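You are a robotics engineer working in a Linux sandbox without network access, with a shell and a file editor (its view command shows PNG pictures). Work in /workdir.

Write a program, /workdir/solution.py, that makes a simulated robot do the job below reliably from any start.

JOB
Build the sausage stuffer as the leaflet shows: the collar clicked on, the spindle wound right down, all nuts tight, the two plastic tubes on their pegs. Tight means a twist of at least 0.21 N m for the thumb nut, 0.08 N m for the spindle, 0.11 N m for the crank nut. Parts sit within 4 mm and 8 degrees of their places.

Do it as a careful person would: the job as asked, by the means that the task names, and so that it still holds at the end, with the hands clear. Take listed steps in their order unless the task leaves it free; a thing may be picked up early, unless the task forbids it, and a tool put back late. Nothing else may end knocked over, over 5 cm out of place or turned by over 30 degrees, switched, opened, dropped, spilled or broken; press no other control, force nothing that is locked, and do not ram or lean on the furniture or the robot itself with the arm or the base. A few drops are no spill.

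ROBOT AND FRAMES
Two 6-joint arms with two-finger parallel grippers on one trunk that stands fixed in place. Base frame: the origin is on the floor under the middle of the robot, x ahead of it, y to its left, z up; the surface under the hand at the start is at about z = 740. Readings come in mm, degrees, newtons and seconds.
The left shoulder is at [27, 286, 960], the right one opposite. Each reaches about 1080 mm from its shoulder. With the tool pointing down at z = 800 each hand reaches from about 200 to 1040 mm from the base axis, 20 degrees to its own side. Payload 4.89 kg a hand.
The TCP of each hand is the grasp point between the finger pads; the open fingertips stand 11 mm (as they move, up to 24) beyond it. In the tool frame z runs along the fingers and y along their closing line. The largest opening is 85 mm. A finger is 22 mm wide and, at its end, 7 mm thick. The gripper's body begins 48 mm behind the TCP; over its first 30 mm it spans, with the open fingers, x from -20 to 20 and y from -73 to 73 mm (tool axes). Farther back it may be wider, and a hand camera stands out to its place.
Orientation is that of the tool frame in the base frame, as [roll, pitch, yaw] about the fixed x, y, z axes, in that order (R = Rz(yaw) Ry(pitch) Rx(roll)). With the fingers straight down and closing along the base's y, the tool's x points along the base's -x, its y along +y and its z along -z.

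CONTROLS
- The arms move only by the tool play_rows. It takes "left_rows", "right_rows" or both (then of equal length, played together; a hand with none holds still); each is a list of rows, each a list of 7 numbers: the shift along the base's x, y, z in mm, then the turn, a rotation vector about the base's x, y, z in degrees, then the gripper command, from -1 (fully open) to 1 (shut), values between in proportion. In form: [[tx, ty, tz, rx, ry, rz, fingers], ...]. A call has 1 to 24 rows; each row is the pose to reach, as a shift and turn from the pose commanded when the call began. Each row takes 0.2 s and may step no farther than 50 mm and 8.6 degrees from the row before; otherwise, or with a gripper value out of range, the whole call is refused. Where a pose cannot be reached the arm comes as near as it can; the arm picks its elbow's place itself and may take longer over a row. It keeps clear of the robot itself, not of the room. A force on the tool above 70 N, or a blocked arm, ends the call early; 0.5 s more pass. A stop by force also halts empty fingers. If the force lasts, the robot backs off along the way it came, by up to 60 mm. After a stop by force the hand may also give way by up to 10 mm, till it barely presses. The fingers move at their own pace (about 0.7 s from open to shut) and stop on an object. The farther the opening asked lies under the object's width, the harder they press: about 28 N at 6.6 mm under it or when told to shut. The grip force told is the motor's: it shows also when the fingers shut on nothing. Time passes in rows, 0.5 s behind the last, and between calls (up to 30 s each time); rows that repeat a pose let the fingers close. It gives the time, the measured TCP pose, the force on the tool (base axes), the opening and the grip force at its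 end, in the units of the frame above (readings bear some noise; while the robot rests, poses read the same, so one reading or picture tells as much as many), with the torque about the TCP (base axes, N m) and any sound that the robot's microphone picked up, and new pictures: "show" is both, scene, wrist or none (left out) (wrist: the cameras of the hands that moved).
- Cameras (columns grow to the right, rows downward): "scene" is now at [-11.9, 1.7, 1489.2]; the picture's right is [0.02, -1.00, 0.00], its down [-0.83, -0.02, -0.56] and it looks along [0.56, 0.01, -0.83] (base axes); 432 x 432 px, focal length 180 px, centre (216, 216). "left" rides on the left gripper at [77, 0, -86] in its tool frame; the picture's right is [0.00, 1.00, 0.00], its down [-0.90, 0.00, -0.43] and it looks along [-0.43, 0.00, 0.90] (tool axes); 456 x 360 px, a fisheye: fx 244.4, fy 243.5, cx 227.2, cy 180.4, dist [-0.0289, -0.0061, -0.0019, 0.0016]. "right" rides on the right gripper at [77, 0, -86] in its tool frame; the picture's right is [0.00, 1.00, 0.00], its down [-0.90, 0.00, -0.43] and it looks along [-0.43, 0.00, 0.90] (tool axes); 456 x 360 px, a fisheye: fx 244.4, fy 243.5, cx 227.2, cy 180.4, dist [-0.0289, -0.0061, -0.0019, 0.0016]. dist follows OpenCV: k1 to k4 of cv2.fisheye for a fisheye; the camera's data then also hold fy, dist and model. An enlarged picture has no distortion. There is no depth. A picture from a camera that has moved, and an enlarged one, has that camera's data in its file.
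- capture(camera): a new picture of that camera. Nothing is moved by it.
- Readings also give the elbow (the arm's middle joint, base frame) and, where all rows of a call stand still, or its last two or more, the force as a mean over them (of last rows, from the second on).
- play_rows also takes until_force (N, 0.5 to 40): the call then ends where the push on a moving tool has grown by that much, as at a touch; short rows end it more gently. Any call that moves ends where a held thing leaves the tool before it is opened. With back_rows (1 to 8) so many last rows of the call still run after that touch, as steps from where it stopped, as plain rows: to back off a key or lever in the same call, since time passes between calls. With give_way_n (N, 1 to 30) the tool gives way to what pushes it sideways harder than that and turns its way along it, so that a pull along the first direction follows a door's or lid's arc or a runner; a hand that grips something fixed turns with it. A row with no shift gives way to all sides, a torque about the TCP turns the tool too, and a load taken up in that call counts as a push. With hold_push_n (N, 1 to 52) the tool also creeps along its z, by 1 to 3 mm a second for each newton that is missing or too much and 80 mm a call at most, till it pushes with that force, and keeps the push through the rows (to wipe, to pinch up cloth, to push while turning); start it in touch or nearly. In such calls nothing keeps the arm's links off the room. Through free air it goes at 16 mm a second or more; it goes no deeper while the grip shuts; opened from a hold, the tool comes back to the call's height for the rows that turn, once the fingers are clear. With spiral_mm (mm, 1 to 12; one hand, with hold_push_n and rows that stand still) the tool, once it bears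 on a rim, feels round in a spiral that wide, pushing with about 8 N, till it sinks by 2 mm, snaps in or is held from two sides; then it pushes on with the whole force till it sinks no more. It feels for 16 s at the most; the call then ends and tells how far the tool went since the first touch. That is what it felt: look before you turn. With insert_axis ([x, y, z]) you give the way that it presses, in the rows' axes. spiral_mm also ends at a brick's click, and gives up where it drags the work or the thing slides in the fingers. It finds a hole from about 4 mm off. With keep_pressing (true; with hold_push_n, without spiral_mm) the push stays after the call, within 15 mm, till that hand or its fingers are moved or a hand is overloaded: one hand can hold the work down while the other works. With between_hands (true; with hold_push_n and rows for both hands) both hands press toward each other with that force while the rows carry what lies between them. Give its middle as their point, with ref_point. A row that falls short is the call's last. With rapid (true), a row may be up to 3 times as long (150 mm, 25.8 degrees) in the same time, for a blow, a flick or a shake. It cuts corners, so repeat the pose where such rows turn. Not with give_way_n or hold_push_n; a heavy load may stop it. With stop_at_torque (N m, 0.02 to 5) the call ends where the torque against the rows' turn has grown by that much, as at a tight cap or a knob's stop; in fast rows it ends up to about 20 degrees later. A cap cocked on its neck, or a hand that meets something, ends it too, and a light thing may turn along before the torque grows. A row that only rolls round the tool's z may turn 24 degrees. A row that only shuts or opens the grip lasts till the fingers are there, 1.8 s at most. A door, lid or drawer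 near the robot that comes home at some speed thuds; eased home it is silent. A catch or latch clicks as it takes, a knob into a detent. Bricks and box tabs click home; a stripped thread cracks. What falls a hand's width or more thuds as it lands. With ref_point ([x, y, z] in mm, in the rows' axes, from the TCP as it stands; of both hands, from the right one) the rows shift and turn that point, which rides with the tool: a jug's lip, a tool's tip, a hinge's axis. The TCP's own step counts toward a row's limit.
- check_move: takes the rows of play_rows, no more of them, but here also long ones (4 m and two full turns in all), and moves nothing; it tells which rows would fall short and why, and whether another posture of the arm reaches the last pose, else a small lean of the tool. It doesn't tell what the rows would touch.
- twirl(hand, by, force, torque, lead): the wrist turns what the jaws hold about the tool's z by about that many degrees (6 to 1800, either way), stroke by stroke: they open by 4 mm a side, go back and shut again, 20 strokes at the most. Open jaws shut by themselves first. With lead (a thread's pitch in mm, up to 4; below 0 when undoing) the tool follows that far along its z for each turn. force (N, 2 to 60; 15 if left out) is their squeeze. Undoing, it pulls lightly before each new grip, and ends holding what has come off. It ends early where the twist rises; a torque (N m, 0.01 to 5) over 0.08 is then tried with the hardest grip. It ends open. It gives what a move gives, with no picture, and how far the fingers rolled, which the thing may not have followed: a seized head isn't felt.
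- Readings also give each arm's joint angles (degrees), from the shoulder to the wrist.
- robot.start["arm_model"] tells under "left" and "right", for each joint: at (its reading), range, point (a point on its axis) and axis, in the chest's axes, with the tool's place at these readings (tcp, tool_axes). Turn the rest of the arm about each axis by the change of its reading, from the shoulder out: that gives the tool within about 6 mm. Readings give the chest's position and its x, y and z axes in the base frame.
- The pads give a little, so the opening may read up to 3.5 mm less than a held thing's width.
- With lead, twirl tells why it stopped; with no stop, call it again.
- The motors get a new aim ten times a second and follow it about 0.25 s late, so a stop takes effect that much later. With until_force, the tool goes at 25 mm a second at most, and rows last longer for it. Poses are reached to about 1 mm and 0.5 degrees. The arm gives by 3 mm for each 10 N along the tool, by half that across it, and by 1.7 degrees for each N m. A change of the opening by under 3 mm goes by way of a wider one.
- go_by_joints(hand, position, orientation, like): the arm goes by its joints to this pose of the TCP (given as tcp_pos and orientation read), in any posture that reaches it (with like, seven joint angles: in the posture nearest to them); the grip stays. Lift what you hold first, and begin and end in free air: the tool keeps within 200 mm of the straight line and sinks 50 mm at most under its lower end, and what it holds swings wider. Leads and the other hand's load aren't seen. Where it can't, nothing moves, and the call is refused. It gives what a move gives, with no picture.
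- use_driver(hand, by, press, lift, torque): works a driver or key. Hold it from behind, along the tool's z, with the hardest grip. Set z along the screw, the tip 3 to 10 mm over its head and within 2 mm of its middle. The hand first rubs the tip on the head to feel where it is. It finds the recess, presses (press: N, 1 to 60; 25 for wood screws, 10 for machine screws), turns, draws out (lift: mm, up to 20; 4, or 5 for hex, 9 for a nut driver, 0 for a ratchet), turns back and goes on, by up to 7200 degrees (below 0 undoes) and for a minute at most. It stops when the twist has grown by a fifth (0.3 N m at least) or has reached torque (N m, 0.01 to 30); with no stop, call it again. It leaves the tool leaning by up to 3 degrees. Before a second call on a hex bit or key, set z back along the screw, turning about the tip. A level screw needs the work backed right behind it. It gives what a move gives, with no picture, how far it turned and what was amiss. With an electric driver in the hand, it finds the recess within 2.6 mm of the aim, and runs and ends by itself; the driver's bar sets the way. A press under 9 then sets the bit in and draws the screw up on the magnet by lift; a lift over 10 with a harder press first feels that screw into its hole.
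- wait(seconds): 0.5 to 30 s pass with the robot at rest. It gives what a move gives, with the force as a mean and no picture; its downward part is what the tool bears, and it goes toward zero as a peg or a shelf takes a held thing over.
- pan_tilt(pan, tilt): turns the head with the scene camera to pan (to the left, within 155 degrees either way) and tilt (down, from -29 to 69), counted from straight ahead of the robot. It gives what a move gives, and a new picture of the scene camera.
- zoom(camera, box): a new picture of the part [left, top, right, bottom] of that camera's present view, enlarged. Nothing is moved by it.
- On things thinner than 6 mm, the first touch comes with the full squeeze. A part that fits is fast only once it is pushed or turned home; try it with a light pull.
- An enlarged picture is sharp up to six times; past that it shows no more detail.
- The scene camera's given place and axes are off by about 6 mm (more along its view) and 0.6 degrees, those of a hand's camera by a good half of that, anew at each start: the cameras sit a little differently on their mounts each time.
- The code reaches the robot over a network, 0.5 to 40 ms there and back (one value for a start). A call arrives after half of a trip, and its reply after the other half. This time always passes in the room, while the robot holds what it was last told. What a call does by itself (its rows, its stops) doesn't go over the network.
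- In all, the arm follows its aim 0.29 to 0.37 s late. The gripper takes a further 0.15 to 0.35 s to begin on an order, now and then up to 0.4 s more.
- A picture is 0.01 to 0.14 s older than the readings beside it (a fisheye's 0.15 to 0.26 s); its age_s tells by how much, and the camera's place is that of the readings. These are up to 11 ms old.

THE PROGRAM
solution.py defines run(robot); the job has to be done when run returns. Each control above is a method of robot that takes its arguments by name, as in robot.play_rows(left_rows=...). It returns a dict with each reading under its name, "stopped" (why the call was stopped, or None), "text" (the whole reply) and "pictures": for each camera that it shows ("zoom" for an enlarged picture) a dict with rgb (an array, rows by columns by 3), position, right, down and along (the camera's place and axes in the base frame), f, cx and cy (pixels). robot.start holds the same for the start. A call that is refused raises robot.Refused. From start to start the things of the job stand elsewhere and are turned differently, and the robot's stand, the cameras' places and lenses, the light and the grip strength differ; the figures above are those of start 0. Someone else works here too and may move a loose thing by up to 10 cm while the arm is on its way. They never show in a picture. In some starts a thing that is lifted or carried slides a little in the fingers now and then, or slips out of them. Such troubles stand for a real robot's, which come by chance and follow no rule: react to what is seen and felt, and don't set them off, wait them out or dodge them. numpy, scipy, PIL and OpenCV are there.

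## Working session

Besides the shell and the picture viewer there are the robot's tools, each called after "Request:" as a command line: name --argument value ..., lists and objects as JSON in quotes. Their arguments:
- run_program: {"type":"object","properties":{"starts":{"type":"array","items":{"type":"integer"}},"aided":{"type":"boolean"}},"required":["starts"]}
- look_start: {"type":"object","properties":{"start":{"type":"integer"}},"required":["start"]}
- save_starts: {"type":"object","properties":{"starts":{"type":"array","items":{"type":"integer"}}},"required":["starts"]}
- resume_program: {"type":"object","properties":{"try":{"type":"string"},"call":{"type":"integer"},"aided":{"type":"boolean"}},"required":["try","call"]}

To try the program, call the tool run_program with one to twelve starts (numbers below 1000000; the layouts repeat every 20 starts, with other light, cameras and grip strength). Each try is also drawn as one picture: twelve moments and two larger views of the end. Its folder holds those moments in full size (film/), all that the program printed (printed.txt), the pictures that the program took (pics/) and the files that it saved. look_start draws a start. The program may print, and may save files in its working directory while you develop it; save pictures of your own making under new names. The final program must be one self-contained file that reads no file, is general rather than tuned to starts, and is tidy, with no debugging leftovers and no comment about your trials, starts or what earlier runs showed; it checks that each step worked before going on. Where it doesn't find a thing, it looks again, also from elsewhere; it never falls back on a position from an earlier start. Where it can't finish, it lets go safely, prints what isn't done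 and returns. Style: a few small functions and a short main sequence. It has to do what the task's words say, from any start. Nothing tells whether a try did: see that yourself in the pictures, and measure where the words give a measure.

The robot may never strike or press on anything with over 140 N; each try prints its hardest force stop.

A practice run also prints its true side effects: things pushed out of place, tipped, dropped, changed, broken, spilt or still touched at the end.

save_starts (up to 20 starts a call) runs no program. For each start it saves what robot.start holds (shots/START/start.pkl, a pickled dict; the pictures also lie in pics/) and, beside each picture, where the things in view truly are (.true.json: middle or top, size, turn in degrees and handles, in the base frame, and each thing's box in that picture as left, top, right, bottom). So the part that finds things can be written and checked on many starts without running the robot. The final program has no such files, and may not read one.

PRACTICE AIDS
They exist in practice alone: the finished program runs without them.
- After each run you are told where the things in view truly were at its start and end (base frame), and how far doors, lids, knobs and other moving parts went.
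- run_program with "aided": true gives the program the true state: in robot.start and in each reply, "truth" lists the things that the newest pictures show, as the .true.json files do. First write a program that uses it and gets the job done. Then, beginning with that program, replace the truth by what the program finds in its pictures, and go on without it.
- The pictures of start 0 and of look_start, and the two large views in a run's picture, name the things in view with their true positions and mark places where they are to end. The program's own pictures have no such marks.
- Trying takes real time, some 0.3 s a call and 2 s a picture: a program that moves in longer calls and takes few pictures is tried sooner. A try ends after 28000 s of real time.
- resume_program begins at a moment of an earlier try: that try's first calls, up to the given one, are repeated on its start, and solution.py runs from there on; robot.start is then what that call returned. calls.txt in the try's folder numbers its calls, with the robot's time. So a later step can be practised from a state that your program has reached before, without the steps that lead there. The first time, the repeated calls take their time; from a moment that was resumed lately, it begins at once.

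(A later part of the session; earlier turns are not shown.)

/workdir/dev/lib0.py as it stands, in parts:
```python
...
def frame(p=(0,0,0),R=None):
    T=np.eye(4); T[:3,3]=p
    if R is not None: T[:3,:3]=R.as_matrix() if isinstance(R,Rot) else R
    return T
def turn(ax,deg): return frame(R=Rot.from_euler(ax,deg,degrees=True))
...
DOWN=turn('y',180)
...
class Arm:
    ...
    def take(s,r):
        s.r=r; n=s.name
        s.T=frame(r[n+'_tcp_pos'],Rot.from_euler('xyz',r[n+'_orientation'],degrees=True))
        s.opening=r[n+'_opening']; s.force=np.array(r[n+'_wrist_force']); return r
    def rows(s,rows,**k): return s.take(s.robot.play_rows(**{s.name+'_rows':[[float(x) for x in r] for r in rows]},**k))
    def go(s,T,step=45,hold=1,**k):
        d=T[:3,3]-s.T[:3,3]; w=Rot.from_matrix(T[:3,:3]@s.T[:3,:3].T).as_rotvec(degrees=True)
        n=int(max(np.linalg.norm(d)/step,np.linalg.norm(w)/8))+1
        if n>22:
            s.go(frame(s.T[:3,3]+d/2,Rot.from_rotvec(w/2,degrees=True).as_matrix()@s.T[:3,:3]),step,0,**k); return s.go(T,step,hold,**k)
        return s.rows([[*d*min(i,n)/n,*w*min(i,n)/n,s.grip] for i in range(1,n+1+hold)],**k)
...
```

View /workdir/v/leaf0.png

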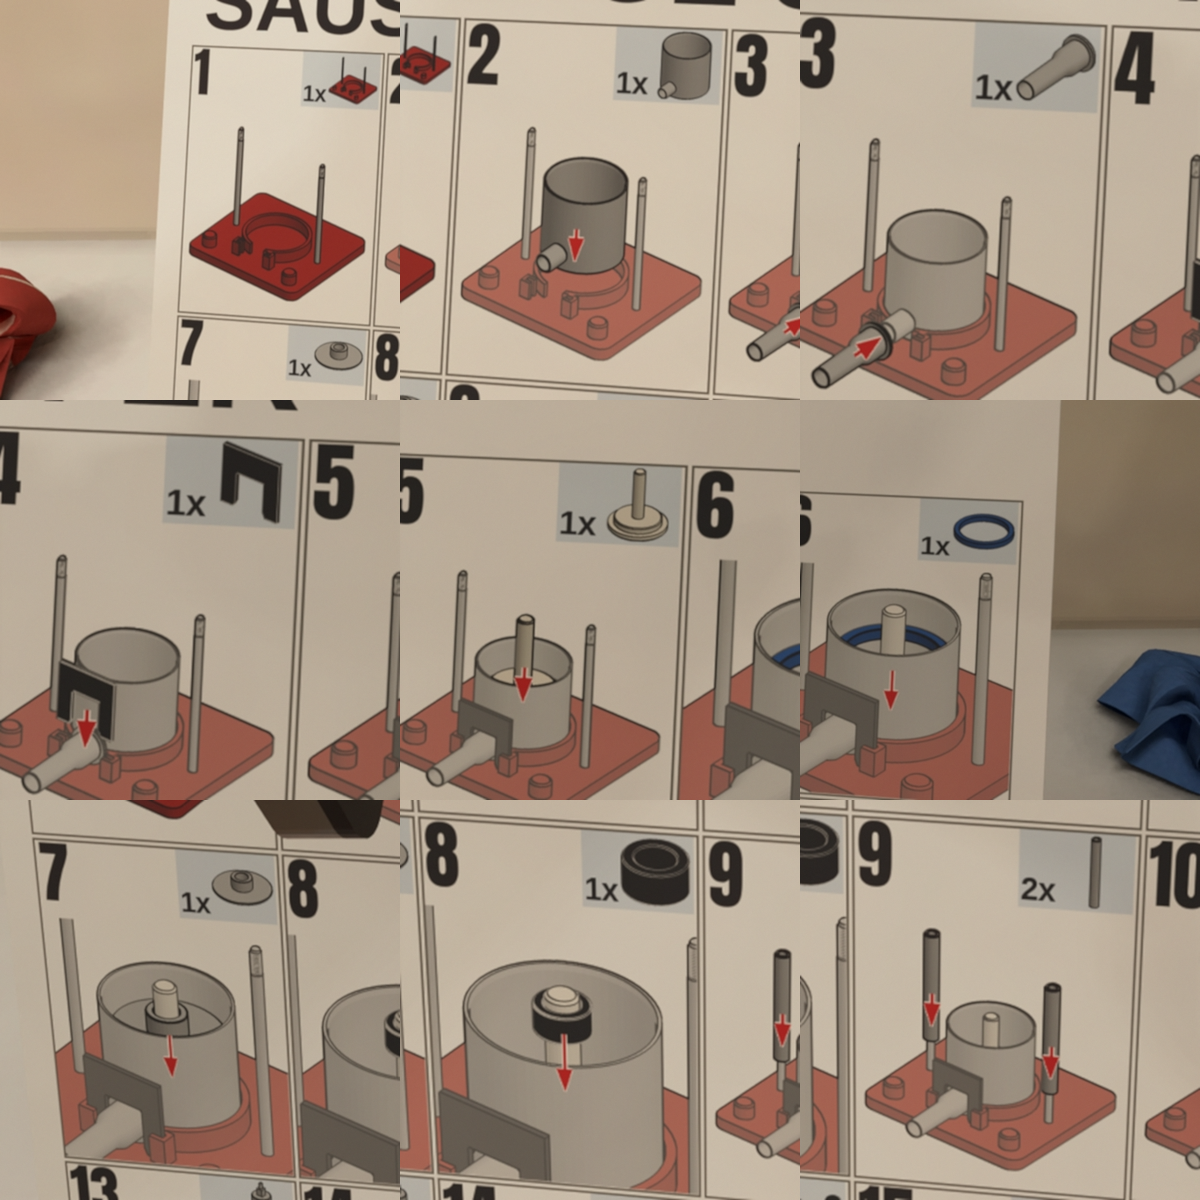

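View /workdir/v/a.png

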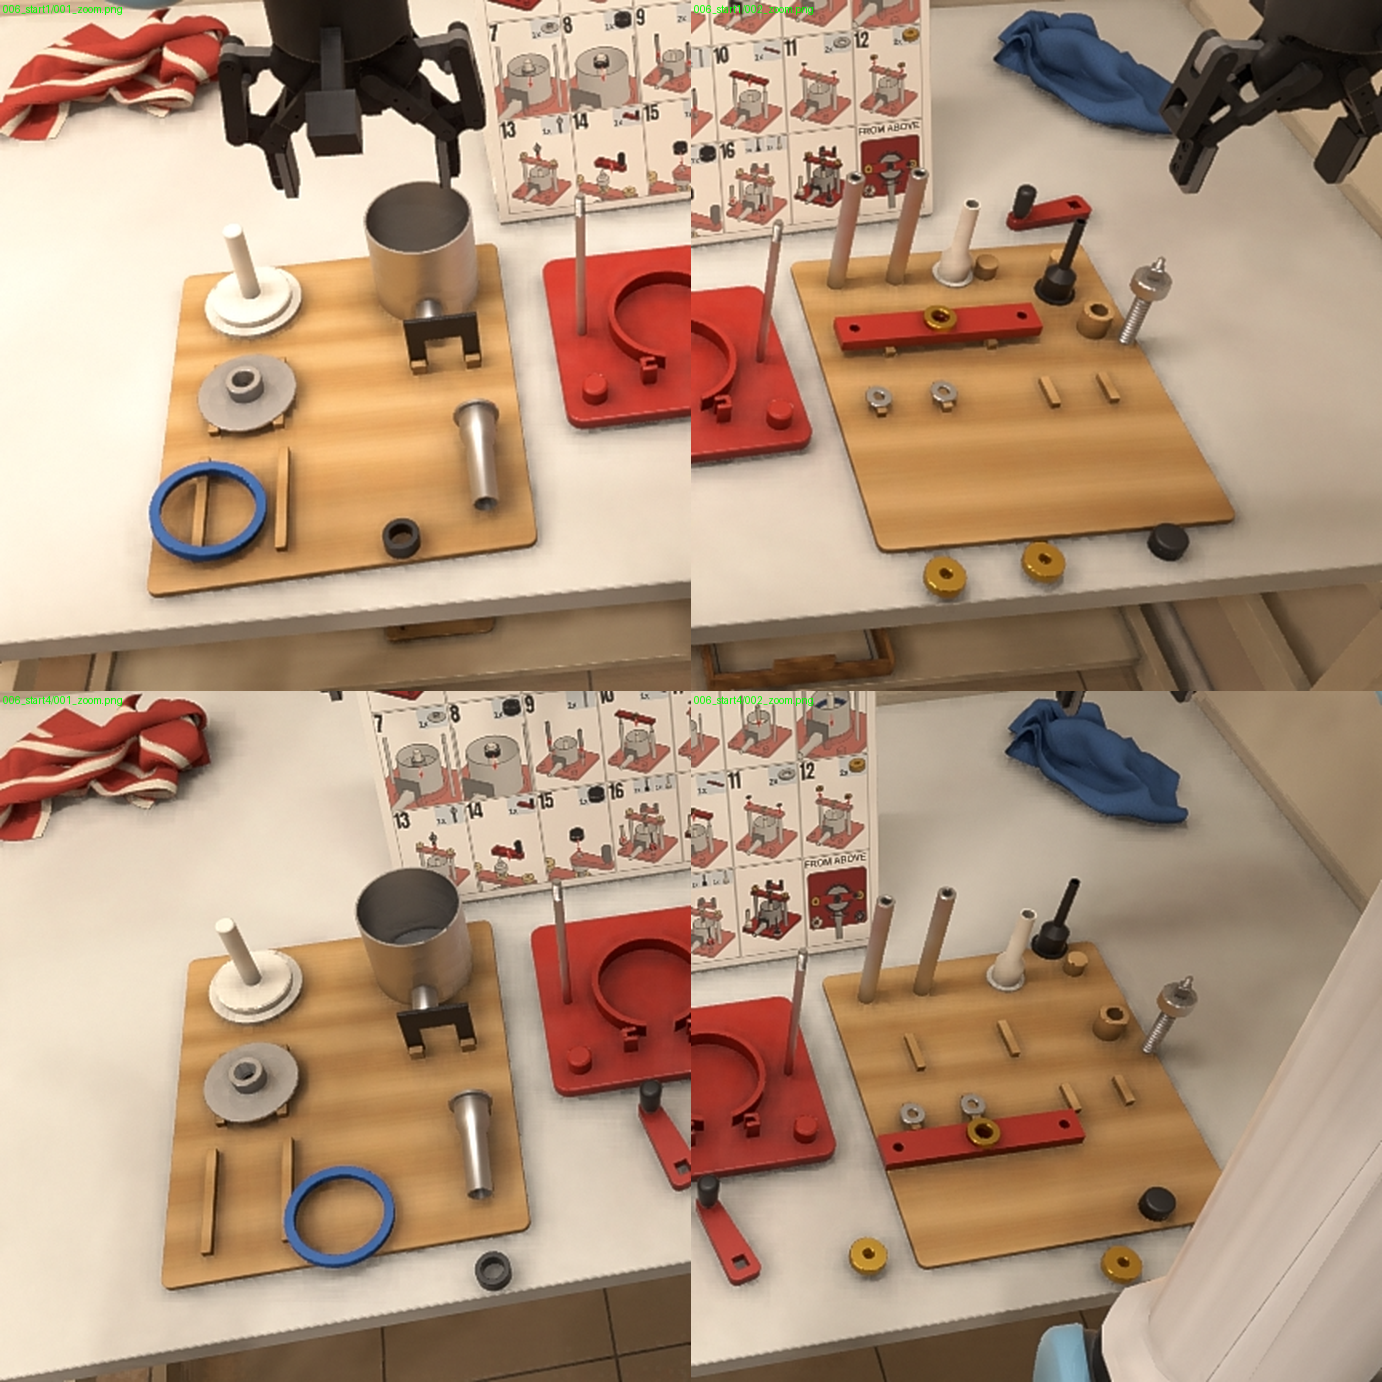

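View /workdir/v/leaf1.png

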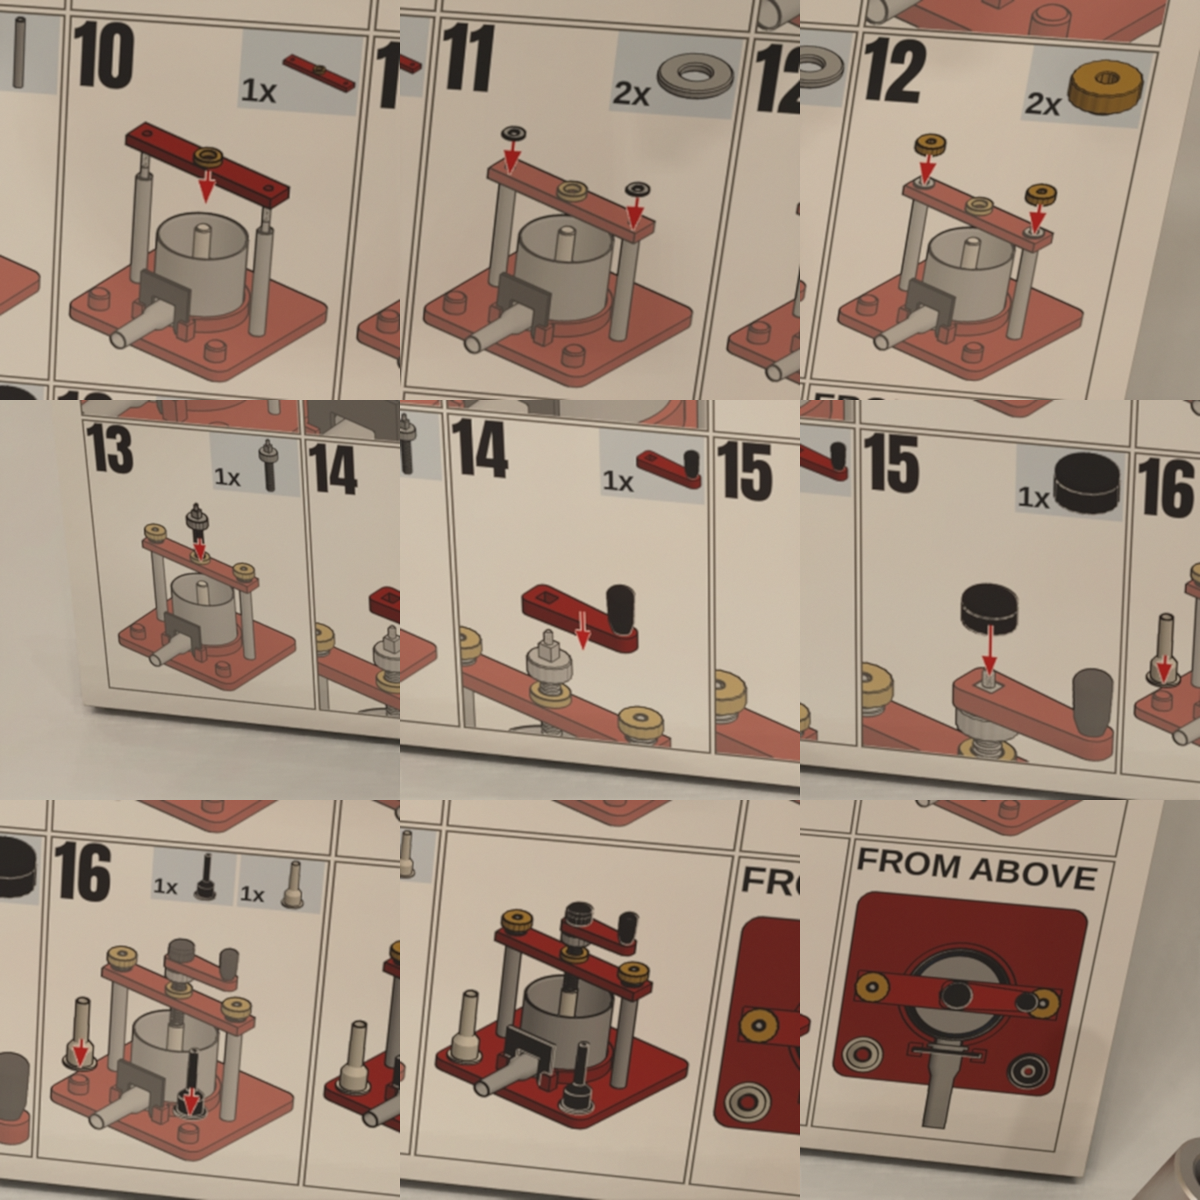

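```bash
cd /workdir; python3 -c "
import pickle,numpy as np
s=pickle.load(open('shots/0/start.pkl','rb'))
print(s.keys()); 
for k in ('left','right'): print(k,s['arm_model'][k])
print(s['text'][:3000])
for k,p in s['pictures'].items(): print(k,{a:b for a,b in p.items() if a!='rgb'})
"
```

```text
dict_keys(['stopped', 'text', 't', 'left_tcp_pos', 'left_orientation', 'left_wrist_force', 'left_torque', 'left_opening', 'left_grip_force', 'left_joint angles', 'left_elbow', 'right_tcp_pos', 'right_orientation', 'right_wrist_force', 'right_torque', 'right_opening', 'right_grip_force', 'right_joint angles', 'right_elbow', 'chest position', 'chest axes', 'head pan, tilt', 'pictures', 'arm_model'])
left {'at': [13.72, 6.49, 0.0, 100.92, 107.44, 89.98, 13.75], 'range': [[-170.0, 170.0], [-95.0, 112.0], [0.0, 0.0], [2.0, 164.0], [-66.0, 273.0], [-170.0, 170.0], [-175.0, 175.0]], 'point': [[60.0, 420.0, 0.0], [27.3, 285.9, 0.0], [27.3, 285.9, 0.0], [105.0, 401.8, 422.3], [468.4, 313.1, 305.0], [438.2, 189.7, 305.0], [535.4, 166.0, 205.0]], 'axis': [[0.0, 0.0, -1.0], [0.2372, 0.9715, 0.0], [0.0, 0.0, 0.0], [0.2372, 0.9715, 0.0], [-0.2372, -0.9715, 0.0], [0.9715, -0.2372, 0.0005], [-0.0004, 0.0004, 1.0]], 'slides': [False, False, False, False, False, False, False], 'tcp': [535.5, 165.9, 63.0], 'tool_axes': [[-1.0, -0.0006, -0.0004], [-0.0006, 1.0, -0.0004], [0.0004, -0.0004, -1.0]]}
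right {'at': [-7.25, 9.69, 0.0, 88.07, 97.86, 90.16, -7.3], 'range': [[-170.0, 170.0], [-95.0, 112.0], [0.0, 0.0], [2.0, 164.0], [-66.0, 273.0], [-170.0, 170.0], [-175.0, 175.0]], 'point': [[60.0, -420.0, 0.0], [77.4, -283.1, 0.0], [77.4, -283.1, 0.0], [131.9, -422.1, 418.9], [517.2, -471.1, 366.0], [533.2, -345.1, 366.0], [632.5, -358.0, 266.1]], 'axis': [[0.0, 0.0, 1.0], [0.1262, 0.992, 0.0], [0.0, 0.0, 0.0], [0.1262, 0.992, 0.0], [-0.1262, -0.992, 0.0], [-0.992, 0.1262, -0.0017], [0.0014, -0.003, -1.0]], 'slides': [False, False, False, False, False, False, False], 'tcp': [632.7, -358.5, 124.1], 'tool_axes': [[-1.0, -0.0009, -0.0014], [-0.0009, 1.0, -0.003], [0.0014, -0.003, -1.0]]}
t: 0.0
left_tcp_pos: [535.3, 166.1, 1023.0]
left_orientation: [180.0, 0.0, -179.9]
left_wrist_force: [0.4, 0.2, 0.0]
left_torque: [0.03, 0.01, 0.02]
left_opening: 85.2
left_grip_force: 0.0
left_joint angles: [13.7, 6.5, 0.0, 100.9, 107.4, 90.0, 13.8]
left_elbow: [105.3, 402.0, 1382.8]
right_tcp_pos: [632.9, -358.1, 1084.0]
right_orientation: [-179.8, 0.1, -179.9]
right_wrist_force: [0.4, -1.5, 0.8]
right_torque: [-0.03, 0.02, 0.02]
right_opening: 85.1
right_grip_force: 0.1
right_joint angles: [-7.2, 9.7, 0.0, 88.1, 97.9, 90.2, -7.3]
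right_elbow: [132.3, -424.6, 1380.8]
chest position: [-0.1, 0.2, 960.1]
chest axes: [[1.0, 0.0004, 0.0], [-0.0004, 1.0, 0.0], [0.0, 0.0, 1.0]]
head pan, tilt: [1.3, 56.2]
scene {'position': array([ -11.9,    1.7, 1489.2]), 'right': array([ 0.0234, -0.9997,  0.    ]), 'down': array([-0.831 , -0.0194, -0.556 ]), 'along': array([ 0.5558,  0.013 , -0.8312]), 'f': 180.5, 'cx': 216.0, 'cy': 216.0, 'age_s': 0.017}
right {'position': array([ 556.5, -359.4, 1169.5]), 'right': array([-0.0017,  1.    , -0.0012]), 'down': array([0.9021, 0.0021, 0.4315]), 'along': array([ 4.315e-01, -4.000e-04, -9.021e-01]), 'f': 244.4, 'cx': 227.2, 'cy': 180.4, 'fy': 243.5, 'dist': array([-0.0289, -0.0061, -0.0019,  0.0016]), 'model': 'fisheye', 'age_s': 0.197}
left {'position': array([ 458.9,  164.4, 1108.2]), 'right': array([-0.0013,  1.    ,  0.0019]), 'down': array([9.025e-01, 4.000e-04, 4.305e-01]), 'along': array([ 0.4305,  0.0023, -0.9025]), 'f': 244.4, 'cx': 227.2, 'cy': 180.4, 'fy': 243.5, 'dist': array([-0.0289, -0.0061, -0.0019,  0.0016]), 'model': 'fisheye', 'age_s': 0.233}
```

```bash
cd /workdir; cat > dev/e3.py <<'EOF'
import os
def run(robot):
    t0=time.time(); print('wall',t0%10000,'cpus',os.cpu_count())
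    np.set_printoptions(precision=2,suppress=True,linewidth=170)
    a=Arm(robot,'left')
    def err(T): return np.r_[a.T[:3,3]-T[:3,3],Rot.from_matrix(a.T[:3,:3]@T[:3,:3].T).as_rotvec(degrees=True)]
    for P,yaw in (((450,250,1000),0),((700,0,1020),70),((400,100,960),-40)):
        T=frame(P,(turn('z',yaw)@DOWN)[:3,:3])
        a.go(T,hold=0); print('long',err(T),a.r['t'])
        a.take(robot.wait(seconds=0.5)); print(' wait',err(T),a.r['t'],a.force)
        for i in range(3):
            a.go(T,hold=0); print(' corr',err(T),a.r['t'])
        a.rows([[0,0,0,0,0,0,-1]]); print(' still',err(T),a.r['t'])
        for d in (.3,.3,-.3,1,-1):
            a.rows([[d,d,d,0,0,0,-1]]); print(' step',d,err(T),a.r['t'])
        a.rows([[0,0,-4*i,0,0,0,-1] for i in range(1,6)],until_force=3); print(' guarded -20',err(T),a.r['t'],a.force)
        a.rows([[0,0,20,0,0,0,-1]]); print(' back',err(T),a.r['t'])
    print(a.r['text'])
    t1=time.time(); x=np.random.rand(1000,1000)
    for i in range(20): np.sin(x)
    print('cpu',time.time()-t1)
    print('wall',time.time()%10000,time.time()-t0)
EOF
cat dev/lib0.py dev/e3.py > solution.py; python3 -c "
import time,numpy as np
t1=time.time(); x=np.random.rand(1000,1000)
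for i in range(20): np.sin(x)
print(time.time()-t1)"
```

```text
0.5323939323425293
```

Request:
run_program --starts '[0,1,2,3]'

```text
start 0: the program ran to its end; ended at 42 s after 39 calls; force stops 0; side effects: none; picture: runs/010_start0/film.png
truly, at the start (base frame, mm): stuffer base middle [439.0, -39.0, 825.0], turned -96.0 degrees; stuffer barrel middle [532.0, 164.0, 790.0], turned -88.0 degrees; steel tube middle [343.0, 129.0, 766.0], turned -88.0 degrees; locking fork middle [453.0, 152.0, 777.0], turned -88.0 degrees; piston middle [541.0, 314.0, 794.0], turned -88.0 degrees; piston seal middle [302.0, 346.0, 757.0], turned -139.0 degrees; seal plate middle [425.0, 296.0, 765.0], turned -78.0 degrees; stuffer bridge middle [530.0, -369.0, 757.0], turned -95.0 degrees; spacer middle [560.0, -200.0, 810.0], turned -90.0 degrees; washer middle [415.0, -200.0, 757.0], turned -90.0 degrees; white tube middle [661.0, -332.0, 752.0], turned -100.0 degrees; spacer middle [560.0, -255.0, 810.0], turned -90.0 degrees; washer middle [415.0, -255.0, 757.0], turned -90.0 degrees; black tube middle [676.0, -355.0, 782.0], turned 170.0 degrees; crank middle [443.0, -352.0, 775.0], turned -117.0 degrees; stem collar middle [294.0, 246.0, 755.0], turned -55.0 degrees
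truly, at the end (base frame, mm): stuffer base middle [439.0, -39.0, 825.0], turned -96.0 degrees; stuffer barrel middle [532.0, 164.0, 790.0], turned -88.0 degrees; steel tube middle [343.0, 129.0, 766.0], turned -88.0 degrees; locking fork middle [453.0, 152.0, 777.0], turned -88.0 degrees; piston middle [541.0, 314.0, 794.0], turned -88.0 degrees; piston seal middle [302.0, 346.0, 757.0], turned -139.0 degrees; seal plate middle [425.0, 296.0, 765.0], turned -78.0 degrees; stuffer bridge middle [530.0, -369.0, 757.0], turned -95.0 degrees; spacer middle [560.0, -200.0, 810.0], turned -90.0 degrees; washer middle [415.0, -200.0, 757.0], turned -90.0 degrees; white tube middle [661.0, -332.0, 752.0], turned -100.0 degrees; spacer middle [560.0, -255.0, 810.0], turned -90.0 degrees; washer middle [415.0, -255.0, 757.0], turned -90.0 degrees; black tube middle [676.0, -355.0, 782.0], turned 170.0 degrees; crank middle [443.0, -352.0, 775.0], turned -117.0 degrees; stem collar middle [294.0, 246.0, 755.0], turned -55.0 degrees
7
 step 0.3 [0.8 1.  1.1 0.  0.  0.1] 7.6
 step -0.3 [0.8 1.  1.1 0.  0.  0.1] 8.5
 step 1 [1.8 2.3 2.2 0.  0.  0.1] 9.4
 step -1 [1.  1.1 1.1 0.  0.  0.1] 10.2
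 guarded -20 [  1.8   0.3 -18.8   0.    0.    0.1] 11.9 [-0.6  0.  -0.8]
 back [1.7 0.5 1.8 0.  0.  0.1] 12.8
long [0.1  1.3  0.1  0.07 0.19 0.  ] 15.2
 wait [ 0.3   1.5  -0.2  -0.06  0.13 -0.1 ] 16.3 [ 0.3 -0.6  0.1]
 corr [ 0.4  -0.5  -0.2  -0.06  0.13 -0.1 ] 17.2
 corr [-1.   -0.7  -0.6  -0.04 -0.41  0.4 ] 18.1
 corr [ 0.4   0.4   0.6  -0.06  0.13 -0.1 ] 18.9
 still [ 0.3   0.4   0.5  -0.06  0.13 -0.1 ] 19.8
 step 0.3 [ 0.3   0.4   0.5  -0.06  0.13 -0.1 ] 20.7
 step 0.3 [ 1.2   1.3   0.9  -0.06  0.13 -0.1 ] 21.6
 step -0.3 [ 0.2   1.1   0.6  -0.06  0.13 -0.1 ] 22.4
 step 1 [ 1.2   1.2   1.8  -0.06  0.13 -0.1 ] 23.3
 step -1 [ 0.    0.1   1.   -0.06  0.13 -0.1 ] 24.2
 guarded -20 [ -0.1    0.5  -19.5   -0.06   0.13  -0.1 ] 25.9 [ 0.1 -0.2 -0.4]
 back [-0.6   1.    0.4  -0.09  0.03 -0.1 ] 26.7
long [ 0.4  -1.7  -1.   -0.1  -0.43 -0.2 ] 30.2
 wait [ 0.6  -1.7  -1.   -0.04 -0.36 -0.1 ] 31.2 [ 0.8  0.4 -0.5]
 corr [-0.4   0.2   0.6  -0.09  0.21 -0.1 ] 32.1
 corr [-0.4   0.2   0.6  -0.09  0.21 -0.1 ] 33.0
 corr [ 0.6   0.2  -0.4  -0.04 -0.36  0.4 ] 33.9
 still [ 0.6   0.2  -0.3  -0.04 -0.36  0.4 ] 34.7
 step 0.3 [ 0.5   1.2  -0.3  -0.12 -0.29  0.4 ] 35.6
 step 0.3 [ 1.7   1.5   0.7  -0.12 -0.29  0.4 ] 36.5
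 step -0.3 [ 1.6   1.5   0.7  -0.12 -0.29  0.4 ] 37.4
 step 1 [ 1.6   2.4   1.7  -0.12 -0.29  0.4 ] 38.2
 step -1 [ 1.6   1.3   0.6  -0.04 -0.36  0.4 ] 39.1
 guarded -20 [  1.5    1.4  -19.7   -0.05  -0.22   0.4 ] 40.8 [-0.5 -0.4  0. ]
 back [ 0.8   1.3   0.2  -0.04 -0.36  0.4 ] 41.7
t: 41.7
left_tcp_pos: [400.8, 101.3, 960.2]
left_orientation: [179.8, 0.3, 140.4]
left_wrist_force: [0.6, 0.3, 0.2]
left_torque: [-0.04, -0.04, 0.0]
left_opening: 85.2
left_grip_force: 0.2
left_joint angles: [26.4, -0.1, 0.0, 118.0, 118.3, 90.1, -13.2]
left_elbow: [58.6, 415.7, 1382.0]
right_tcp_pos: [632.9, -358.2, 1084.1]
right_orientation: [-179.8, 0.1, -179.9]
right_wrist_force: [0.1, 0.1, -0.7]
right_torque: [0.0, -0.01, 0.01]
right_opening: 85.1
right_grip_force: 0.1
right_joint angles: [-7.2, 9.7, 0.0, 88.0, 97.8, 90.2, -7.3]
right_elbow: [132.3, -424.6, 1380.8]
left joints allow a turn about the tool's z of: [160.0, -180.0]
chest position: [-0.1, 0.2, 960.1]
chest axes: [[1.0, 0.0, 0.0], [0.0, 1.0, 0.0], [0.0, 0.0, 1.0]]
head pan, tilt: [1.3, 56.2]
cpu 0.5073859691619873
wall 8838.347859859467 40.58885073661804

start 1: the program ran to its end; ended at 41 s after 39 calls; force stops 0; side effects: none; picture: runs/010_start1/film.png
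truly, at the start (base frame, mm): stuffer base middle [664.0, -137.0, 825.0], turned -87.0 degrees; stuffer barrel middle [722.0, 66.0, 790.0], turned -87.0 degrees; steel tube middle [535.0, 26.0, 766.0], turned -87.0 degrees; locking fork middle [644.0, 52.0, 777.0], turned -87.0 degrees; piston middle [728.0, 216.0, 794.0], turned -87.0 degrees; piston seal middle [512.0, 227.0, 760.0], turned 85.0 degrees; seal plate middle [624.0, 211.0, 765.0], turned -87.0 degrees; stuffer bridge middle [685.0, -370.0, 765.0], turned -90.0 degrees; spacer middle [760.0, -300.0, 810.0], turned -90.0 degrees; washer middle [615.0, -300.0, 757.0], turned -90.0 degrees; white tube middle [761.0, -410.0, 790.0], turned 40.0 degrees; spacer middle [760.0, -355.0, 810.0], turned -90.0 degrees; washer middle [615.0, -355.0, 757.0], turned -90.0 degrees; black tube middle [729.0, -495.0, 790.0], turned -13.0 degrees; crank middle [837.0, -529.0, 763.0], turned 100.0 degrees; stem collar middle [476.0, 86.0, 755.0], turned -15.0 degrees
truly, at the end (base frame, mm): stuffer base middle [664.0, -137.0, 825.0], turned -87.0 degrees; stuffer barrel middle [722.0, 66.0, 790.0], turned -87.0 degrees; steel tube middle [535.0, 26.0, 766.0], turned -87.0 degrees; locking fork middle [644.0, 52.0, 777.0], turned -87.0 degrees; piston middle [728.0, 216.0, 794.0], turned -87.0 degrees; piston seal middle [512.0, 227.0, 760.0], turned 85.0 degrees; seal plate middle [624.0, 211.0, 765.0], turned -87.0 degrees; stuffer bridge middle [685.0, -370.0, 765.0], turned -90.0 degrees; spacer middle [760.0, -300.0, 810.0], turned -90.0 degrees; washer middle [615.0, -300.0, 757.0], turned -90.0 degrees; white tube middle [761.0, -410.0, 790.0], turned 40.0 degrees; spacer middle [760.0, -355.0, 810.0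], turned -90.0 degrees; washer middle [615.0, -355.0, 757.0], turned -90.0 degrees; black tube middle [729.0, -495.0, 790.0], turned -13.0 degrees; crank middle [837.0, -529.0, 763.0], turned 100.0 degrees; stem collar middle [476.0, 86.0, 755.0], turned -15.0 degrees
.7
 step -0.3 [-0.5 -0.6 -0.7  0.   0.  -0. ] 8.5
 step 1 [ 0.7  0.3  0.5  0.   0.  -0. ] 9.3
 step -1 [-0.1  0.5 -0.6  0.   0.  -0. ] 10.1
 guarded -20 [ -0.3  -0.7 -21.2   0.    0.   -0. ] 11.8 [ 0.5 -0.9 -0.3]
 back [ 0.6 -0.6 -0.6  0.   0.  -0. ] 12.6
long [-0.4   0.5   1.2  -0.09  0.03  0.2 ] 15.2
 wait [-0.4   0.4   1.1  -0.09  0.03  0.2 ] 16.3 [ 0.3 -0.2  0.3]
 corr [-0.4  -0.5   0.   -0.13 -0.06 -0.3 ] 17.1
 corr [-0.3   0.4   0.1   0.41 -0.04  0.2 ] 17.9
 corr [-0.3   0.4   0.   -0.13 -0.06  0.2 ] 18.8
 still [-0.3   0.3   0.2  -0.13 -0.06  0.2 ] 19.6
 step 0.3 [-0.3   0.3   0.1  -0.13 -0.06  0.2 ] 20.4
 step 0.3 [ 0.9   0.5   0.   -0.13 -0.06  0.2 ] 21.2
 step -0.3 [ 0.5   0.4  -1.   -0.09  0.03  0.2 ] 22.1
 step 1 [ 1.8   2.4   0.2  -0.13 -0.06  0.2 ] 22.9
 step -1 [ 0.5   0.5  -0.8  -0.13 -0.06  0.2 ] 23.7
 guarded -20 [  0.2   -0.6  -20.9   -0.09   0.03   0.2 ] 25.4 [ 0.5 -0.7  0.3]
 back [ 1.1   0.3   0.3  -0.13 -0.06  0.2 ] 26.2
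long [ 0.4   0.4  -0.7  -0.13 -0.15 -0.2 ] 29.6
 wait [ 0.7   0.3  -0.6  -0.06 -0.08 -0.1 ] 30.6 [ 0.2  0.7 -0.2]
 corr [-1.4  -0.3   0.4  -0.06 -0.08 -0.1 ] 31.5
 corr [ 0.1   0.6  -0.7   0.54  0.33 -0.1 ] 32.3
 corr [ 0.7  -0.6   0.5  -0.06 -0.08 -0.1 ] 33.1
 still [ 0.7  -0.6   0.4  -0.06 -0.08 -0.1 ] 34.0
 step 0.3 [ 0.7  -0.6   0.4  -0.06 -0.08 -0.1 ] 34.8
 step 0.3 [ 0.7  -0.6   0.4  -0.06 -0.08 -0.1 ] 35.6
 step -0.3 [ 0.7  -0.6   0.4  -0.06 -0.08 -0.1 ] 36.4
 step 1 [ 2.    0.4   1.5  -0.06 -0.08 -0.1 ] 37.3
 step -1 [ 0.8  -0.5   0.4  -0.06 -0.08 -0.1 ] 38.1
 guarded -20 [  0.8    0.1  -20.1   -0.06  -0.08  -0.1 ] 39.7 [-0.5 -1.5  0.9]
 back [ 0.9  -1.1   0.2  -0.06 -0.08 -0.1 ] 40.5
t: 40.5
left_tcp_pos: [400.9, 98.9, 960.2]
left_orientation: [-180.0, 0.1, 139.9]
left_wrist_force: [-1.0, 0.0, -0.4]
left_torque: [-0.03, 0.01, -0.02]
left_opening: 85.1
left_grip_force: 0.1
left_joint angles: [26.7, 0.2, 0.0, 117.6, 118.0, 90.0, -13.4]
left_elbow: [58.1, 411.8, 1383.8]
right_tcp_pos: [534.9, -470.0, 1045.6]
right_orientation: [180.0, 0.0, -180.0]
right_wrist_force: [-0.8, -0.2, 0.2]
right_torque: [0.01, 0.01, -0.01]
right_opening: 85.4
right_grip_force: 0.0
right_joint angles: [-22.3, -2.9, 0.0, 107.2, 104.3, 90.0, -22.3]
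right_elbow: [42.4, -407.3, 1384.3]
left joints allow a turn about the tool's z of: [160.0, -180.0]
chest position: [-0.1, -0.0, 960.0]
chest axes: [[1.0, 0.0, 0.0], [0.0, 1.0, 0.0], [0.0, 0.0, 1.0]]
head pan, tilt: [-5.2, 46.0]
cpu 0.5175061225891113
wall 8837.898558139801 39.94195532798767

start 2: the program ran to its end; ended at 42 s after 39 calls; force stops 0; side effects: none; picture: runs/010_start2/film.png
truly, at the start (base frame, mm): stuffer base middle [501.0, -27.0, 825.0], turned -89.0 degrees; stuffer barrel middle [584.0, 170.0, 790.0], turned -90.0 degrees; steel tube middle [394.0, 140.0, 766.0], turned -90.0 degrees; locking fork middle [505.0, 160.0, 777.0], turned -90.0 degrees; piston middle [597.0, 320.0, 794.0], turned -90.0 degrees; piston seal middle [323.0, 316.0, 755.0], turned 103.0 degrees; seal plate middle [493.0, 320.0, 765.0], turned -90.0 degrees; stuffer bridge middle [535.0, -270.0, 765.0], turned -90.0 degrees; spacer middle [610.0, -200.0, 810.0], turned -90.0 degrees; washer middle [465.0, -200.0, 757.0], turned -90.0 degrees; white tube middle [582.0, -392.0, 790.0], turned 9.0 degrees; spacer middle [610.0, -255.0, 810.0], turned -90.0 degrees; washer middle [465.0, -255.0, 757.0], turned -90.0 degrees; black tube middle [644.0, -420.0, 790.0], turned -46.0 degrees; crank middle [547.0, -468.0, 765.0], turned -9.0 degrees; stem collar middle [483.0, 247.0, 755.0], turned -49.0 degrees
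truly, at the end (base frame, mm): stuffer base middle [501.0, -27.0, 825.0], turned -89.0 degrees; stuffer barrel middle [584.0, 170.0, 790.0], turned -90.0 degrees; steel tube middle [394.0, 140.0, 766.0], turned -90.0 degrees; locking fork middle [505.0, 160.0, 777.0], turned -90.0 degrees; piston middle [597.0, 320.0, 794.0], turned -90.0 degrees; piston seal middle [323.0, 316.0, 755.0], turned 103.0 degrees; seal plate middle [493.0, 320.0, 765.0], turned -90.0 degrees; stuffer bridge middle [535.0, -270.0, 765.0], turned -90.0 degrees; spacer middle [610.0, -200.0, 810.0], turned -90.0 degrees; washer middle [465.0, -200.0, 757.0], turned -90.0 degrees; white tube middle [582.0, -392.0, 790.0], turned 9.0 degrees; spacer middle [610.0, -255.0, 810.0], turned -90.0 degrees; washer middle [465.0, -255.0, 757.0], turned -90.0 degrees; black tube middle [644.0, -420.0, 790.0], turned -46.0 degrees; crank middle [547.0, -468.0, 765.0], turned -9.0 degrees; stem collar middle [483.0, 247.0, 755.0], turned -49.0 degrees
0.6  1.1 -0.   0.   0. ] 7.7
 step -0.3 [ 0.7  0.6  1.1 -0.   0.   0. ] 8.6
 step 1 [ 1.8  2.5  1.1 -0.   0.   0. ] 9.5
 step -1 [ 0.6  1.1  1.  -0.   0.   0. ] 10.4
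 guarded -20 [  1.1   1.1 -18.7  -0.    0.    0. ] 12.1 [-0.1 -0.5 -0.5]
 back [ 0.6  1.   1.1 -0.   0.   0. ] 13.0
long [0.4  1.3  1.2  0.2  0.25 0.1 ] 15.5
 wait [0.5  1.5  1.1  0.07 0.19 0.  ] 16.5 [0.2 1.  1.2]
 corr [ 0.1  -0.7   0.1   0.09 -0.35 -0.  ] 17.4
 corr [ 0.2  -0.7   0.1   0.07  0.19  0.  ] 18.3
 corr [-0.8   0.8   0.    0.07  0.19  0.  ] 19.2
 still [-0.8   0.7   0.    0.07  0.19  0.  ] 20.1
 step 0.3 [-0.8   0.7   0.    0.07  0.19  0.  ] 21.0
 step 0.3 [-0.8   0.8   0.    0.07  0.19  0.  ] 21.9
 step -0.3 [-0.8   0.7   0.    0.07  0.19  0.  ] 22.7
 step 1 [0.4  1.5  0.1  0.07 0.19 0.  ] 23.6
 step -1 [-0.8   0.5   0.1   0.07  0.19  0.  ] 24.5
 guarded -20 [ -1.    -0.6  -20.6   -0.22  -0.03   0.  ] 26.2 [-0.3 -0.6  0.5]
 back [ 0.2   0.3  -0.8  -0.26 -0.12  0.  ] 27.1
long [-0.3  -0.5  -1.3   0.02 -0.28  0.  ] 30.6
 wait [-0.3  -1.3  -1.4   0.02 -0.28  0.  ] 31.6 [-0.4  0.2  0. ]
 corr [-0.1   0.5   0.3   0.05  0.22  0.  ] 32.5
 corr [-0.1   0.5   0.3   0.05  0.22  0.  ] 33.4
 corr [-0.1  -0.4   0.6   0.02 -0.28  0.  ] 34.3
 still [-0.1  -0.4   0.6   0.02 -0.28  0.  ] 35.2
 step 0.3 [ 1.    0.7   1.3   0.02 -0.28  0.  ] 36.1
 step 0.3 [ 1.    0.7   1.4   0.02 -0.28  0.  ] 37.0
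 step -0.3 [ 1.    0.7   1.3   0.02 -0.28  0.  ] 37.9
 step 1 [ 1.3   1.6   2.6   0.02 -0.28  0.  ] 38.8
 step -1 [ 0.3   0.7   1.5   0.02 -0.28  0.  ] 39.7
 guarded -20 [  0.1    0.2  -19.5    0.02  -0.28   0.  ] 41.4 [-1.5  0.5  0.1]
 back [ 0.3   0.2   1.1  -0.04 -0.36  0.  ] 42.3
t: 42.3
left_tcp_pos: [400.3, 100.2, 961.1]
left_orientation: [179.8, 0.3, 140.0]
left_wrist_force: [-0.6, 0.2, -0.2]
left_torque: [0.01, 0.0, -0.01]
left_opening: 85.2
left_grip_force: 0.0
left_joint angles: [26.6, -0.1, 0.0, 117.9, 118.1, 90.1, -13.4]
left_elbow: [56.3, 410.9, 1384.2]
right_tcp_pos: [523.3, -348.5, 1083.9]
right_orientation: [-180.0, 0.0, -180.0]
right_wrist_force: [0.6, -0.7, 0.1]
right_torque: [0.03, -0.01, 0.01]
right_opening: 85.1
right_grip_force: 0.0
right_joint angles: [-7.8, -5.2, 0.0, 103.6, 98.4, 90.0, -7.9]
right_elbow: [23.6, -409.3, 1381.4]
left joints allow a turn about the tool's z of: [160.0, -180.0]
chest position: [-0.1, -0.1, 960.2]
chest axes: [[1.0, 0.0, 0.0], [0.0, 1.0, 0.0], [0.0, 0.0, 1.0]]
head pan, tilt: [-5.8, 52.5]
cpu 0.4201326370239258
wall 8838.86761188507 41.29666209220886

start 3: the program ran to its end; ended at 42 s after 39 calls; force stops 0; side effects: none; picture: runs/010_start3/film.png
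truly, at the start (base frame, mm): stuffer base middle [680.0, -180.0, 825.0], turned -90.0 degrees; stuffer barrel middle [716.0, 19.0, 790.0], turned -95.0 degrees; steel tube middle [524.0, 4.0, 766.0], turned -95.0 degrees; locking fork middle [636.0, 15.0, 777.0], turned -95.0 degrees; piston middle [741.0, 167.0, 794.0], turned -95.0 degrees; piston seal middle [511.0, -161.0, 744.0], turned -107.0 degrees; seal plate middle [637.0, 175.0, 765.0], turned -95.0 degrees; stuffer bridge middle [685.0, -420.0, 765.0], turned -90.0 degrees; spacer middle [760.0, -350.0, 810.0], turned -90.0 degrees; washer middle [615.0, -350.0, 757.0], turned -90.0 degrees; white tube middle [792.0, -490.0, 790.0], turned -94.0 degrees; spacer middle [760.0, -405.0, 810.0], turned -90.0 degrees; washer middle [615.0, -405.0, 757.0], turned -90.0 degrees; black tube middle [702.0, -672.0, 782.0], turned 54.0 degrees; crank middle [538.0, -356.0, 771.0], turned -84.0 degrees; stem collar middle [583.0, 61.0, 755.0], turned 88.0 degrees
truly, at the end (base frame, mm): stuffer base middle [680.0, -180.0, 825.0], turned -90.0 degrees; stuffer barrel middle [716.0, 19.0, 790.0], turned -95.0 degrees; steel tube middle [524.0, 4.0, 766.0], turned -95.0 degrees; locking fork middle [636.0, 15.0, 777.0], turned -95.0 degrees; piston middle [741.0, 167.0, 794.0], turned -95.0 degrees; piston seal middle [511.0, -161.0, 744.0], turned -107.0 degrees; seal plate middle [637.0, 175.0, 765.0], turned -95.0 degrees; stuffer bridge middle [685.0, -420.0, 765.0], turned -90.0 degrees; spacer middle [760.0, -350.0, 810.0], turned -90.0 degrees; washer middle [615.0, -350.0, 757.0], turned -90.0 degrees; white tube middle [792.0, -490.0, 790.0], turned -94.0 degrees; spacer middle [760.0, -405.0,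 810.0], turned -90.0 degrees; washer middle [615.0, -405.0, 757.0], turned -90.0 degrees; black tube middle [702.0, -672.0, 782.0], turned 54.0 degrees; crank middle [538.0, -356.0, 771.0], turned -84.0 degrees; stem collar middle [583.0, 61.0, 755.0], turned 88.0 degrees
 0.  -0. ] 8.3
 step -0.3 [ 0.6  0.5 -0.8 -0.   0.  -0. ] 9.2
 step 1 [ 0.7  1.6 -0.1 -0.   0.  -0. ] 10.0
 step -1 [-0.5  0.7 -1.  -0.   0.  -0. ] 10.9
 guarded -20 [ -0.4  -0.3 -20.5  -0.    0.   -0. ] 12.5 [0.2 0.6 0.6]
 back [-0.6 -0.3 -1.6 -0.  -0.1 -0. ] 13.4
long [ 0.9  -1.5   2.5   0.13  0.06 -0.1 ] 15.8
 wait [ 1.1  -1.5   2.1  -0.03 -0.09 -0.2 ] 16.8 [ 0.6 -0.5  0.4]
 corr [-0.1   0.6  -0.1  -0.03 -0.09  0.3 ] 17.7
 corr [-0.1   0.7  -0.1  -0.03 -0.09 -0.2 ] 18.5
 corr [-0.4  -0.   -0.6   0.04  0.41  0.2 ] 19.4
 still [-0.2   0.2  -0.7   0.1   0.28  0.2 ] 20.2
 step 0.3 [-0.2   0.2  -0.8   0.1   0.28  0.2 ] 21.1
 step 0.3 [ 0.7  -0.1  -0.7   0.1   0.28  0.2 ] 21.9
 step -0.3 [ 1.    0.7  -1.6   0.01  0.32  0.2 ] 22.8
 step 1 [1.3  1.6  0.2  0.1  0.28 0.2 ] 23.6
 step -1 [-0.3  -0.1  -0.5   0.1   0.28  0.2 ] 24.5
 guarded -20 [  0.5   -0.3  -19.3    0.1    0.28   0.2 ] 26.1 [ 0.6 -0.3  0.1]
 back [-0.3  -0.2  -0.5   0.1   0.28  0.2 ] 27.0
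long [-1.    1.8   1.   -0.14 -0.01  0.1 ] 30.4
 wait [-0.9   1.8   1.1  -0.08  0.06  0.2 ] 31.4 [ 0.5  0.1 -0.6]
 corr [-0.1  -0.9  -0.7  -0.08  0.06 -0.3 ] 32.3
 corr [ 0.4   1.1  -0.9  -0.08  0.06 -0.3 ] 33.1
 corr [-0.2  -0.8   0.3   0.5  -0.03  0.2 ] 34.0
 still [-0.2  -0.8   0.3   0.36 -0.04  0.2 ] 34.8
 step 0.3 [-0.2  -0.8   0.3   0.36 -0.04  0.2 ] 35.7
 step 0.3 [ 1.2  -0.2   0.3   0.36 -0.04  0.2 ] 36.5
 step -0.3 [ 1.2  -0.2   0.4   0.36 -0.04  0.2 ] 37.4
 step 1 [ 1.1  -0.2   1.4   0.36 -0.04  0.2 ] 38.2
 step -1 [ 0.2  -0.7   1.3   0.44 -0.1   0.2 ] 39.1
 guarded -20 [  1.1   -1.   -19.9    0.42   0.04   0.2 ] 40.7 [ 1.  -0.5  0.6]
 back [ 0.2   0.4   0.3   0.36 -0.04  0.2 ] 41.6
t: 41.6
left_tcp_pos: [400.2, 100.4, 960.3]
left_orientation: [179.7, -0.2, 140.2]
left_wrist_force: [-0.1, -0.3, 0.2]
left_torque: [0.01, 0.0, 0.0]
left_opening: 85.4
left_grip_force: 0.0
left_joint angles: [26.7, 0.2, 0.0, 117.6, 117.6, 90.4, -13.0]
left_elbow: [55.7, 414.1, 1384.2]
right_tcp_pos: [598.0, -455.0, 1066.2]
right_orientation: [180.0, 0.0, -180.0]
right_wrist_force: [0.2, -0.2, -0.6]
right_torque: [-0.04, 0.01, 0.01]
right_opening: 85.3
right_grip_force: 0.0
right_joint angles: [-18.1, 5.1, 0.0, 96.0, 101.1, 90.0, -18.1]
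right_elbow: [100.1, -422.6, 1382.6]
left joints allow a turn about the tool's z of: [160.0, -180.0]
chest position: [0.1, -0.1, 959.7]
chest axes: [[1.0, 0.0, 0.0], [0.0, 1.0, 0.0], [0.0, 0.0, 1.0]]
head pan, tilt: [-16.1, 53.2]
cpu 0.3887808322906494
wall 8837.610008478165 39.57778358459473
```

```bash
cd /workdir; grep -H wall runs/01*/printed.txt; cat runs/010_start0/printed.txt
```

```text
runs/010_start0/printed.txt:wall 8797.759012460709 cpus 2
runs/010_start0/printed.txt:wall 8838.347859859467 40.58885073661804
runs/010_start1/printed.txt:wall 8797.956606388092 cpus 2
runs/010_start1/printed.txt:wall 8837.898558139801 39.94195532798767
runs/010_start2/printed.txt:wall 8797.570952653885 cpus 2
runs/010_start2/printed.txt:wall 8838.86761188507 41.29666209220886
runs/010_start3/printed.txt:wall 8798.032227277756 cpus 2
runs/010_start3/printed.txt:wall 8837.610008478165 39.57778358459473
wall 8797.759012460709 cpus 2
long [-1.3 -0.6 -2.5 -0.2 -0.2  0.1] 1.3
 wait [-1.3 -1.1 -2.2 -0.   0.   0.1] 2.3 [-0.1  0.8  1. ]
 corr [ 0.9  0.1 -0.1 -0.   0.   0.1] 3.2
 corr [-0.2  0.1  1.   0.   0.  -0.4] 4.1
 corr [1.  0.1 1.  0.  0.  0.1] 5.0
 still [1.  0.1 1.  0.  0.  0.1] 5.8
 step 0.3 [1.  0.1 1.  0.  0.  0.1] 6.7
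 step 0.3 [0.8 1.  1.1 0.  0.  0.1] 7.6
 step -0.3 [0.8 1.  1.1 0.  0.  0.1] 8.5
 step 1 [1.8 2.3 2.2 0.  0.  0.1] 9.4
 step -1 [1.  1.1 1.1 0.  0.  0.1] 10.2
 guarded -20 [  1.8   0.3 -18.8   0.    0.    0.1] 11.9 [-0.6  0.  -0.8]
 back [1.7 0.5 1.8 0.  0.  0.1] 12.8
long [0.1  1.3  0.1  0.07 0.19 0.  ] 15.2
 wait [ 0.3   1.5  -0.2  -0.06  0.13 -0.1 ] 16.3 [ 0.3 -0.6  0.1]
 corr [ 0.4  -0.5  -0.2  -0.06  0.13 -0.1 ] 17.2
 corr [-1.   -0.7  -0.6  -0.04 -0.41  0.4 ] 18.1
 corr [ 0.4   0.4   0.6  -0.06  0.13 -0.1 ] 18.9
 still [ 0.3   0.4   0.5  -0.06  0.13 -0.1 ] 19.8
 step 0.3 [ 0.3   0.4   0.5  -0.06  0.13 -0.1 ] 20.7
 step 0.3 [ 1.2   1.3   0.9  -0.06  0.13 -0.1 ] 21.6
 step -0.3 [ 0.2   1.1   0.6  -0.06  0.13 -0.1 ] 22.4
 step 1 [ 1.2   1.2   1.8  -0.06  0.13 -0.1 ] 23.3
 step -1 [ 0.    0.1   1.   -0.06  0.13 -0.1 ] 24.2
 guarded -20 [ -0.1    0.5  -19.5   -0.06   0.13  -0.1 ] 25.9 [ 0.1 -0.2 -0.4]
 back [-0.6   1.    0.4  -0.09  0.03 -0.1 ] 26.7
long [ 0.4  -1.7  -1.   -0.1  -0.43 -0.2 ] 30.2
 wait [ 0.6  -1.7  -1.   -0.04 -0.36 -0.1 ] 31.2 [ 0.8  0.4 -0.5]
 corr [-0.4   0.2   0.6  -0.09  0.21 -0.1 ] 32.1
 corr [-0.4   0.2   0.6  -0.09  0.21 -0.1 ] 33.0
 corr [ 0.6   0.2  -0.4  -0.04 -0.36  0.4 ] 33.9
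 still [ 0.6   0.2  -0.3  -0.04 -0.36  0.4 ] 34.7
 step 0.3 [ 0.5   1.2  -0.3  -0.12 -0.29  0.4 ] 35.6
 step 0.3 [ 1.7   1.5   0.7  -0.12 -0.29  0.4 ] 36.5
 step -0.3 [ 1.6   1.5   0.7  -0.12 -0.29  0.4 ] 37.4
 step 1 [ 1.6   2.4   1.7  -0.12 -0.29  0.4 ] 38.2
 step -1 [ 1.6   1.3   0.6  -0.04 -0.36  0.4 ] 39.1
 guarded -20 [  1.5    1.4  -19.7   -0.05  -0.22   0.4 ] 40.8 [-0.5 -0.4  0. ]
 back [ 0.8   1.3   0.2  -0.04 -0.36  0.4 ] 41.7
t: 41.7
left_tcp_pos: [400.8, 101.3, 960.2]
left_orientation: [179.8, 0.3, 140.4]
left_wrist_force: [0.6, 0.3, 0.2]
left_torque: [-0.04, -0.04, 0.0]
left_opening: 85.2
left_grip_force: 0.2
left_joint angles: [26.4, -0.1, 0.0, 118.0, 118.3, 90.1, -13.2]
left_elbow: [58.6, 415.7, 1382.0]
right_tcp_pos: [632.9, -358.2, 1084.1]
right_orientation: [-179.8, 0.1, -179.9]
right_wrist_force: [0.1, 0.1, -0.7]
right_torque: [0.0, -0.01, 0.01]
right_opening: 85.1
right_grip_force: 0.1
right_joint angles: [-7.2, 9.7, 0.0, 88.0, 97.8, 90.2, -7.3]
right_elbow: [132.3, -424.6, 1380.8]
left joints allow a turn about the tool's z of: [160.0, -180.0]
chest position: [-0.1, 0.2, 960.1]
chest axes: [[1.0, 0.0, 0.0], [0.0, 1.0, 0.0], [0.0, 0.0, 1.0]]
head pan, tilt: [1.3, 56.2]
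cpu 0.5073859691619873
wall 8838.347859859467 40.58885073661804
```

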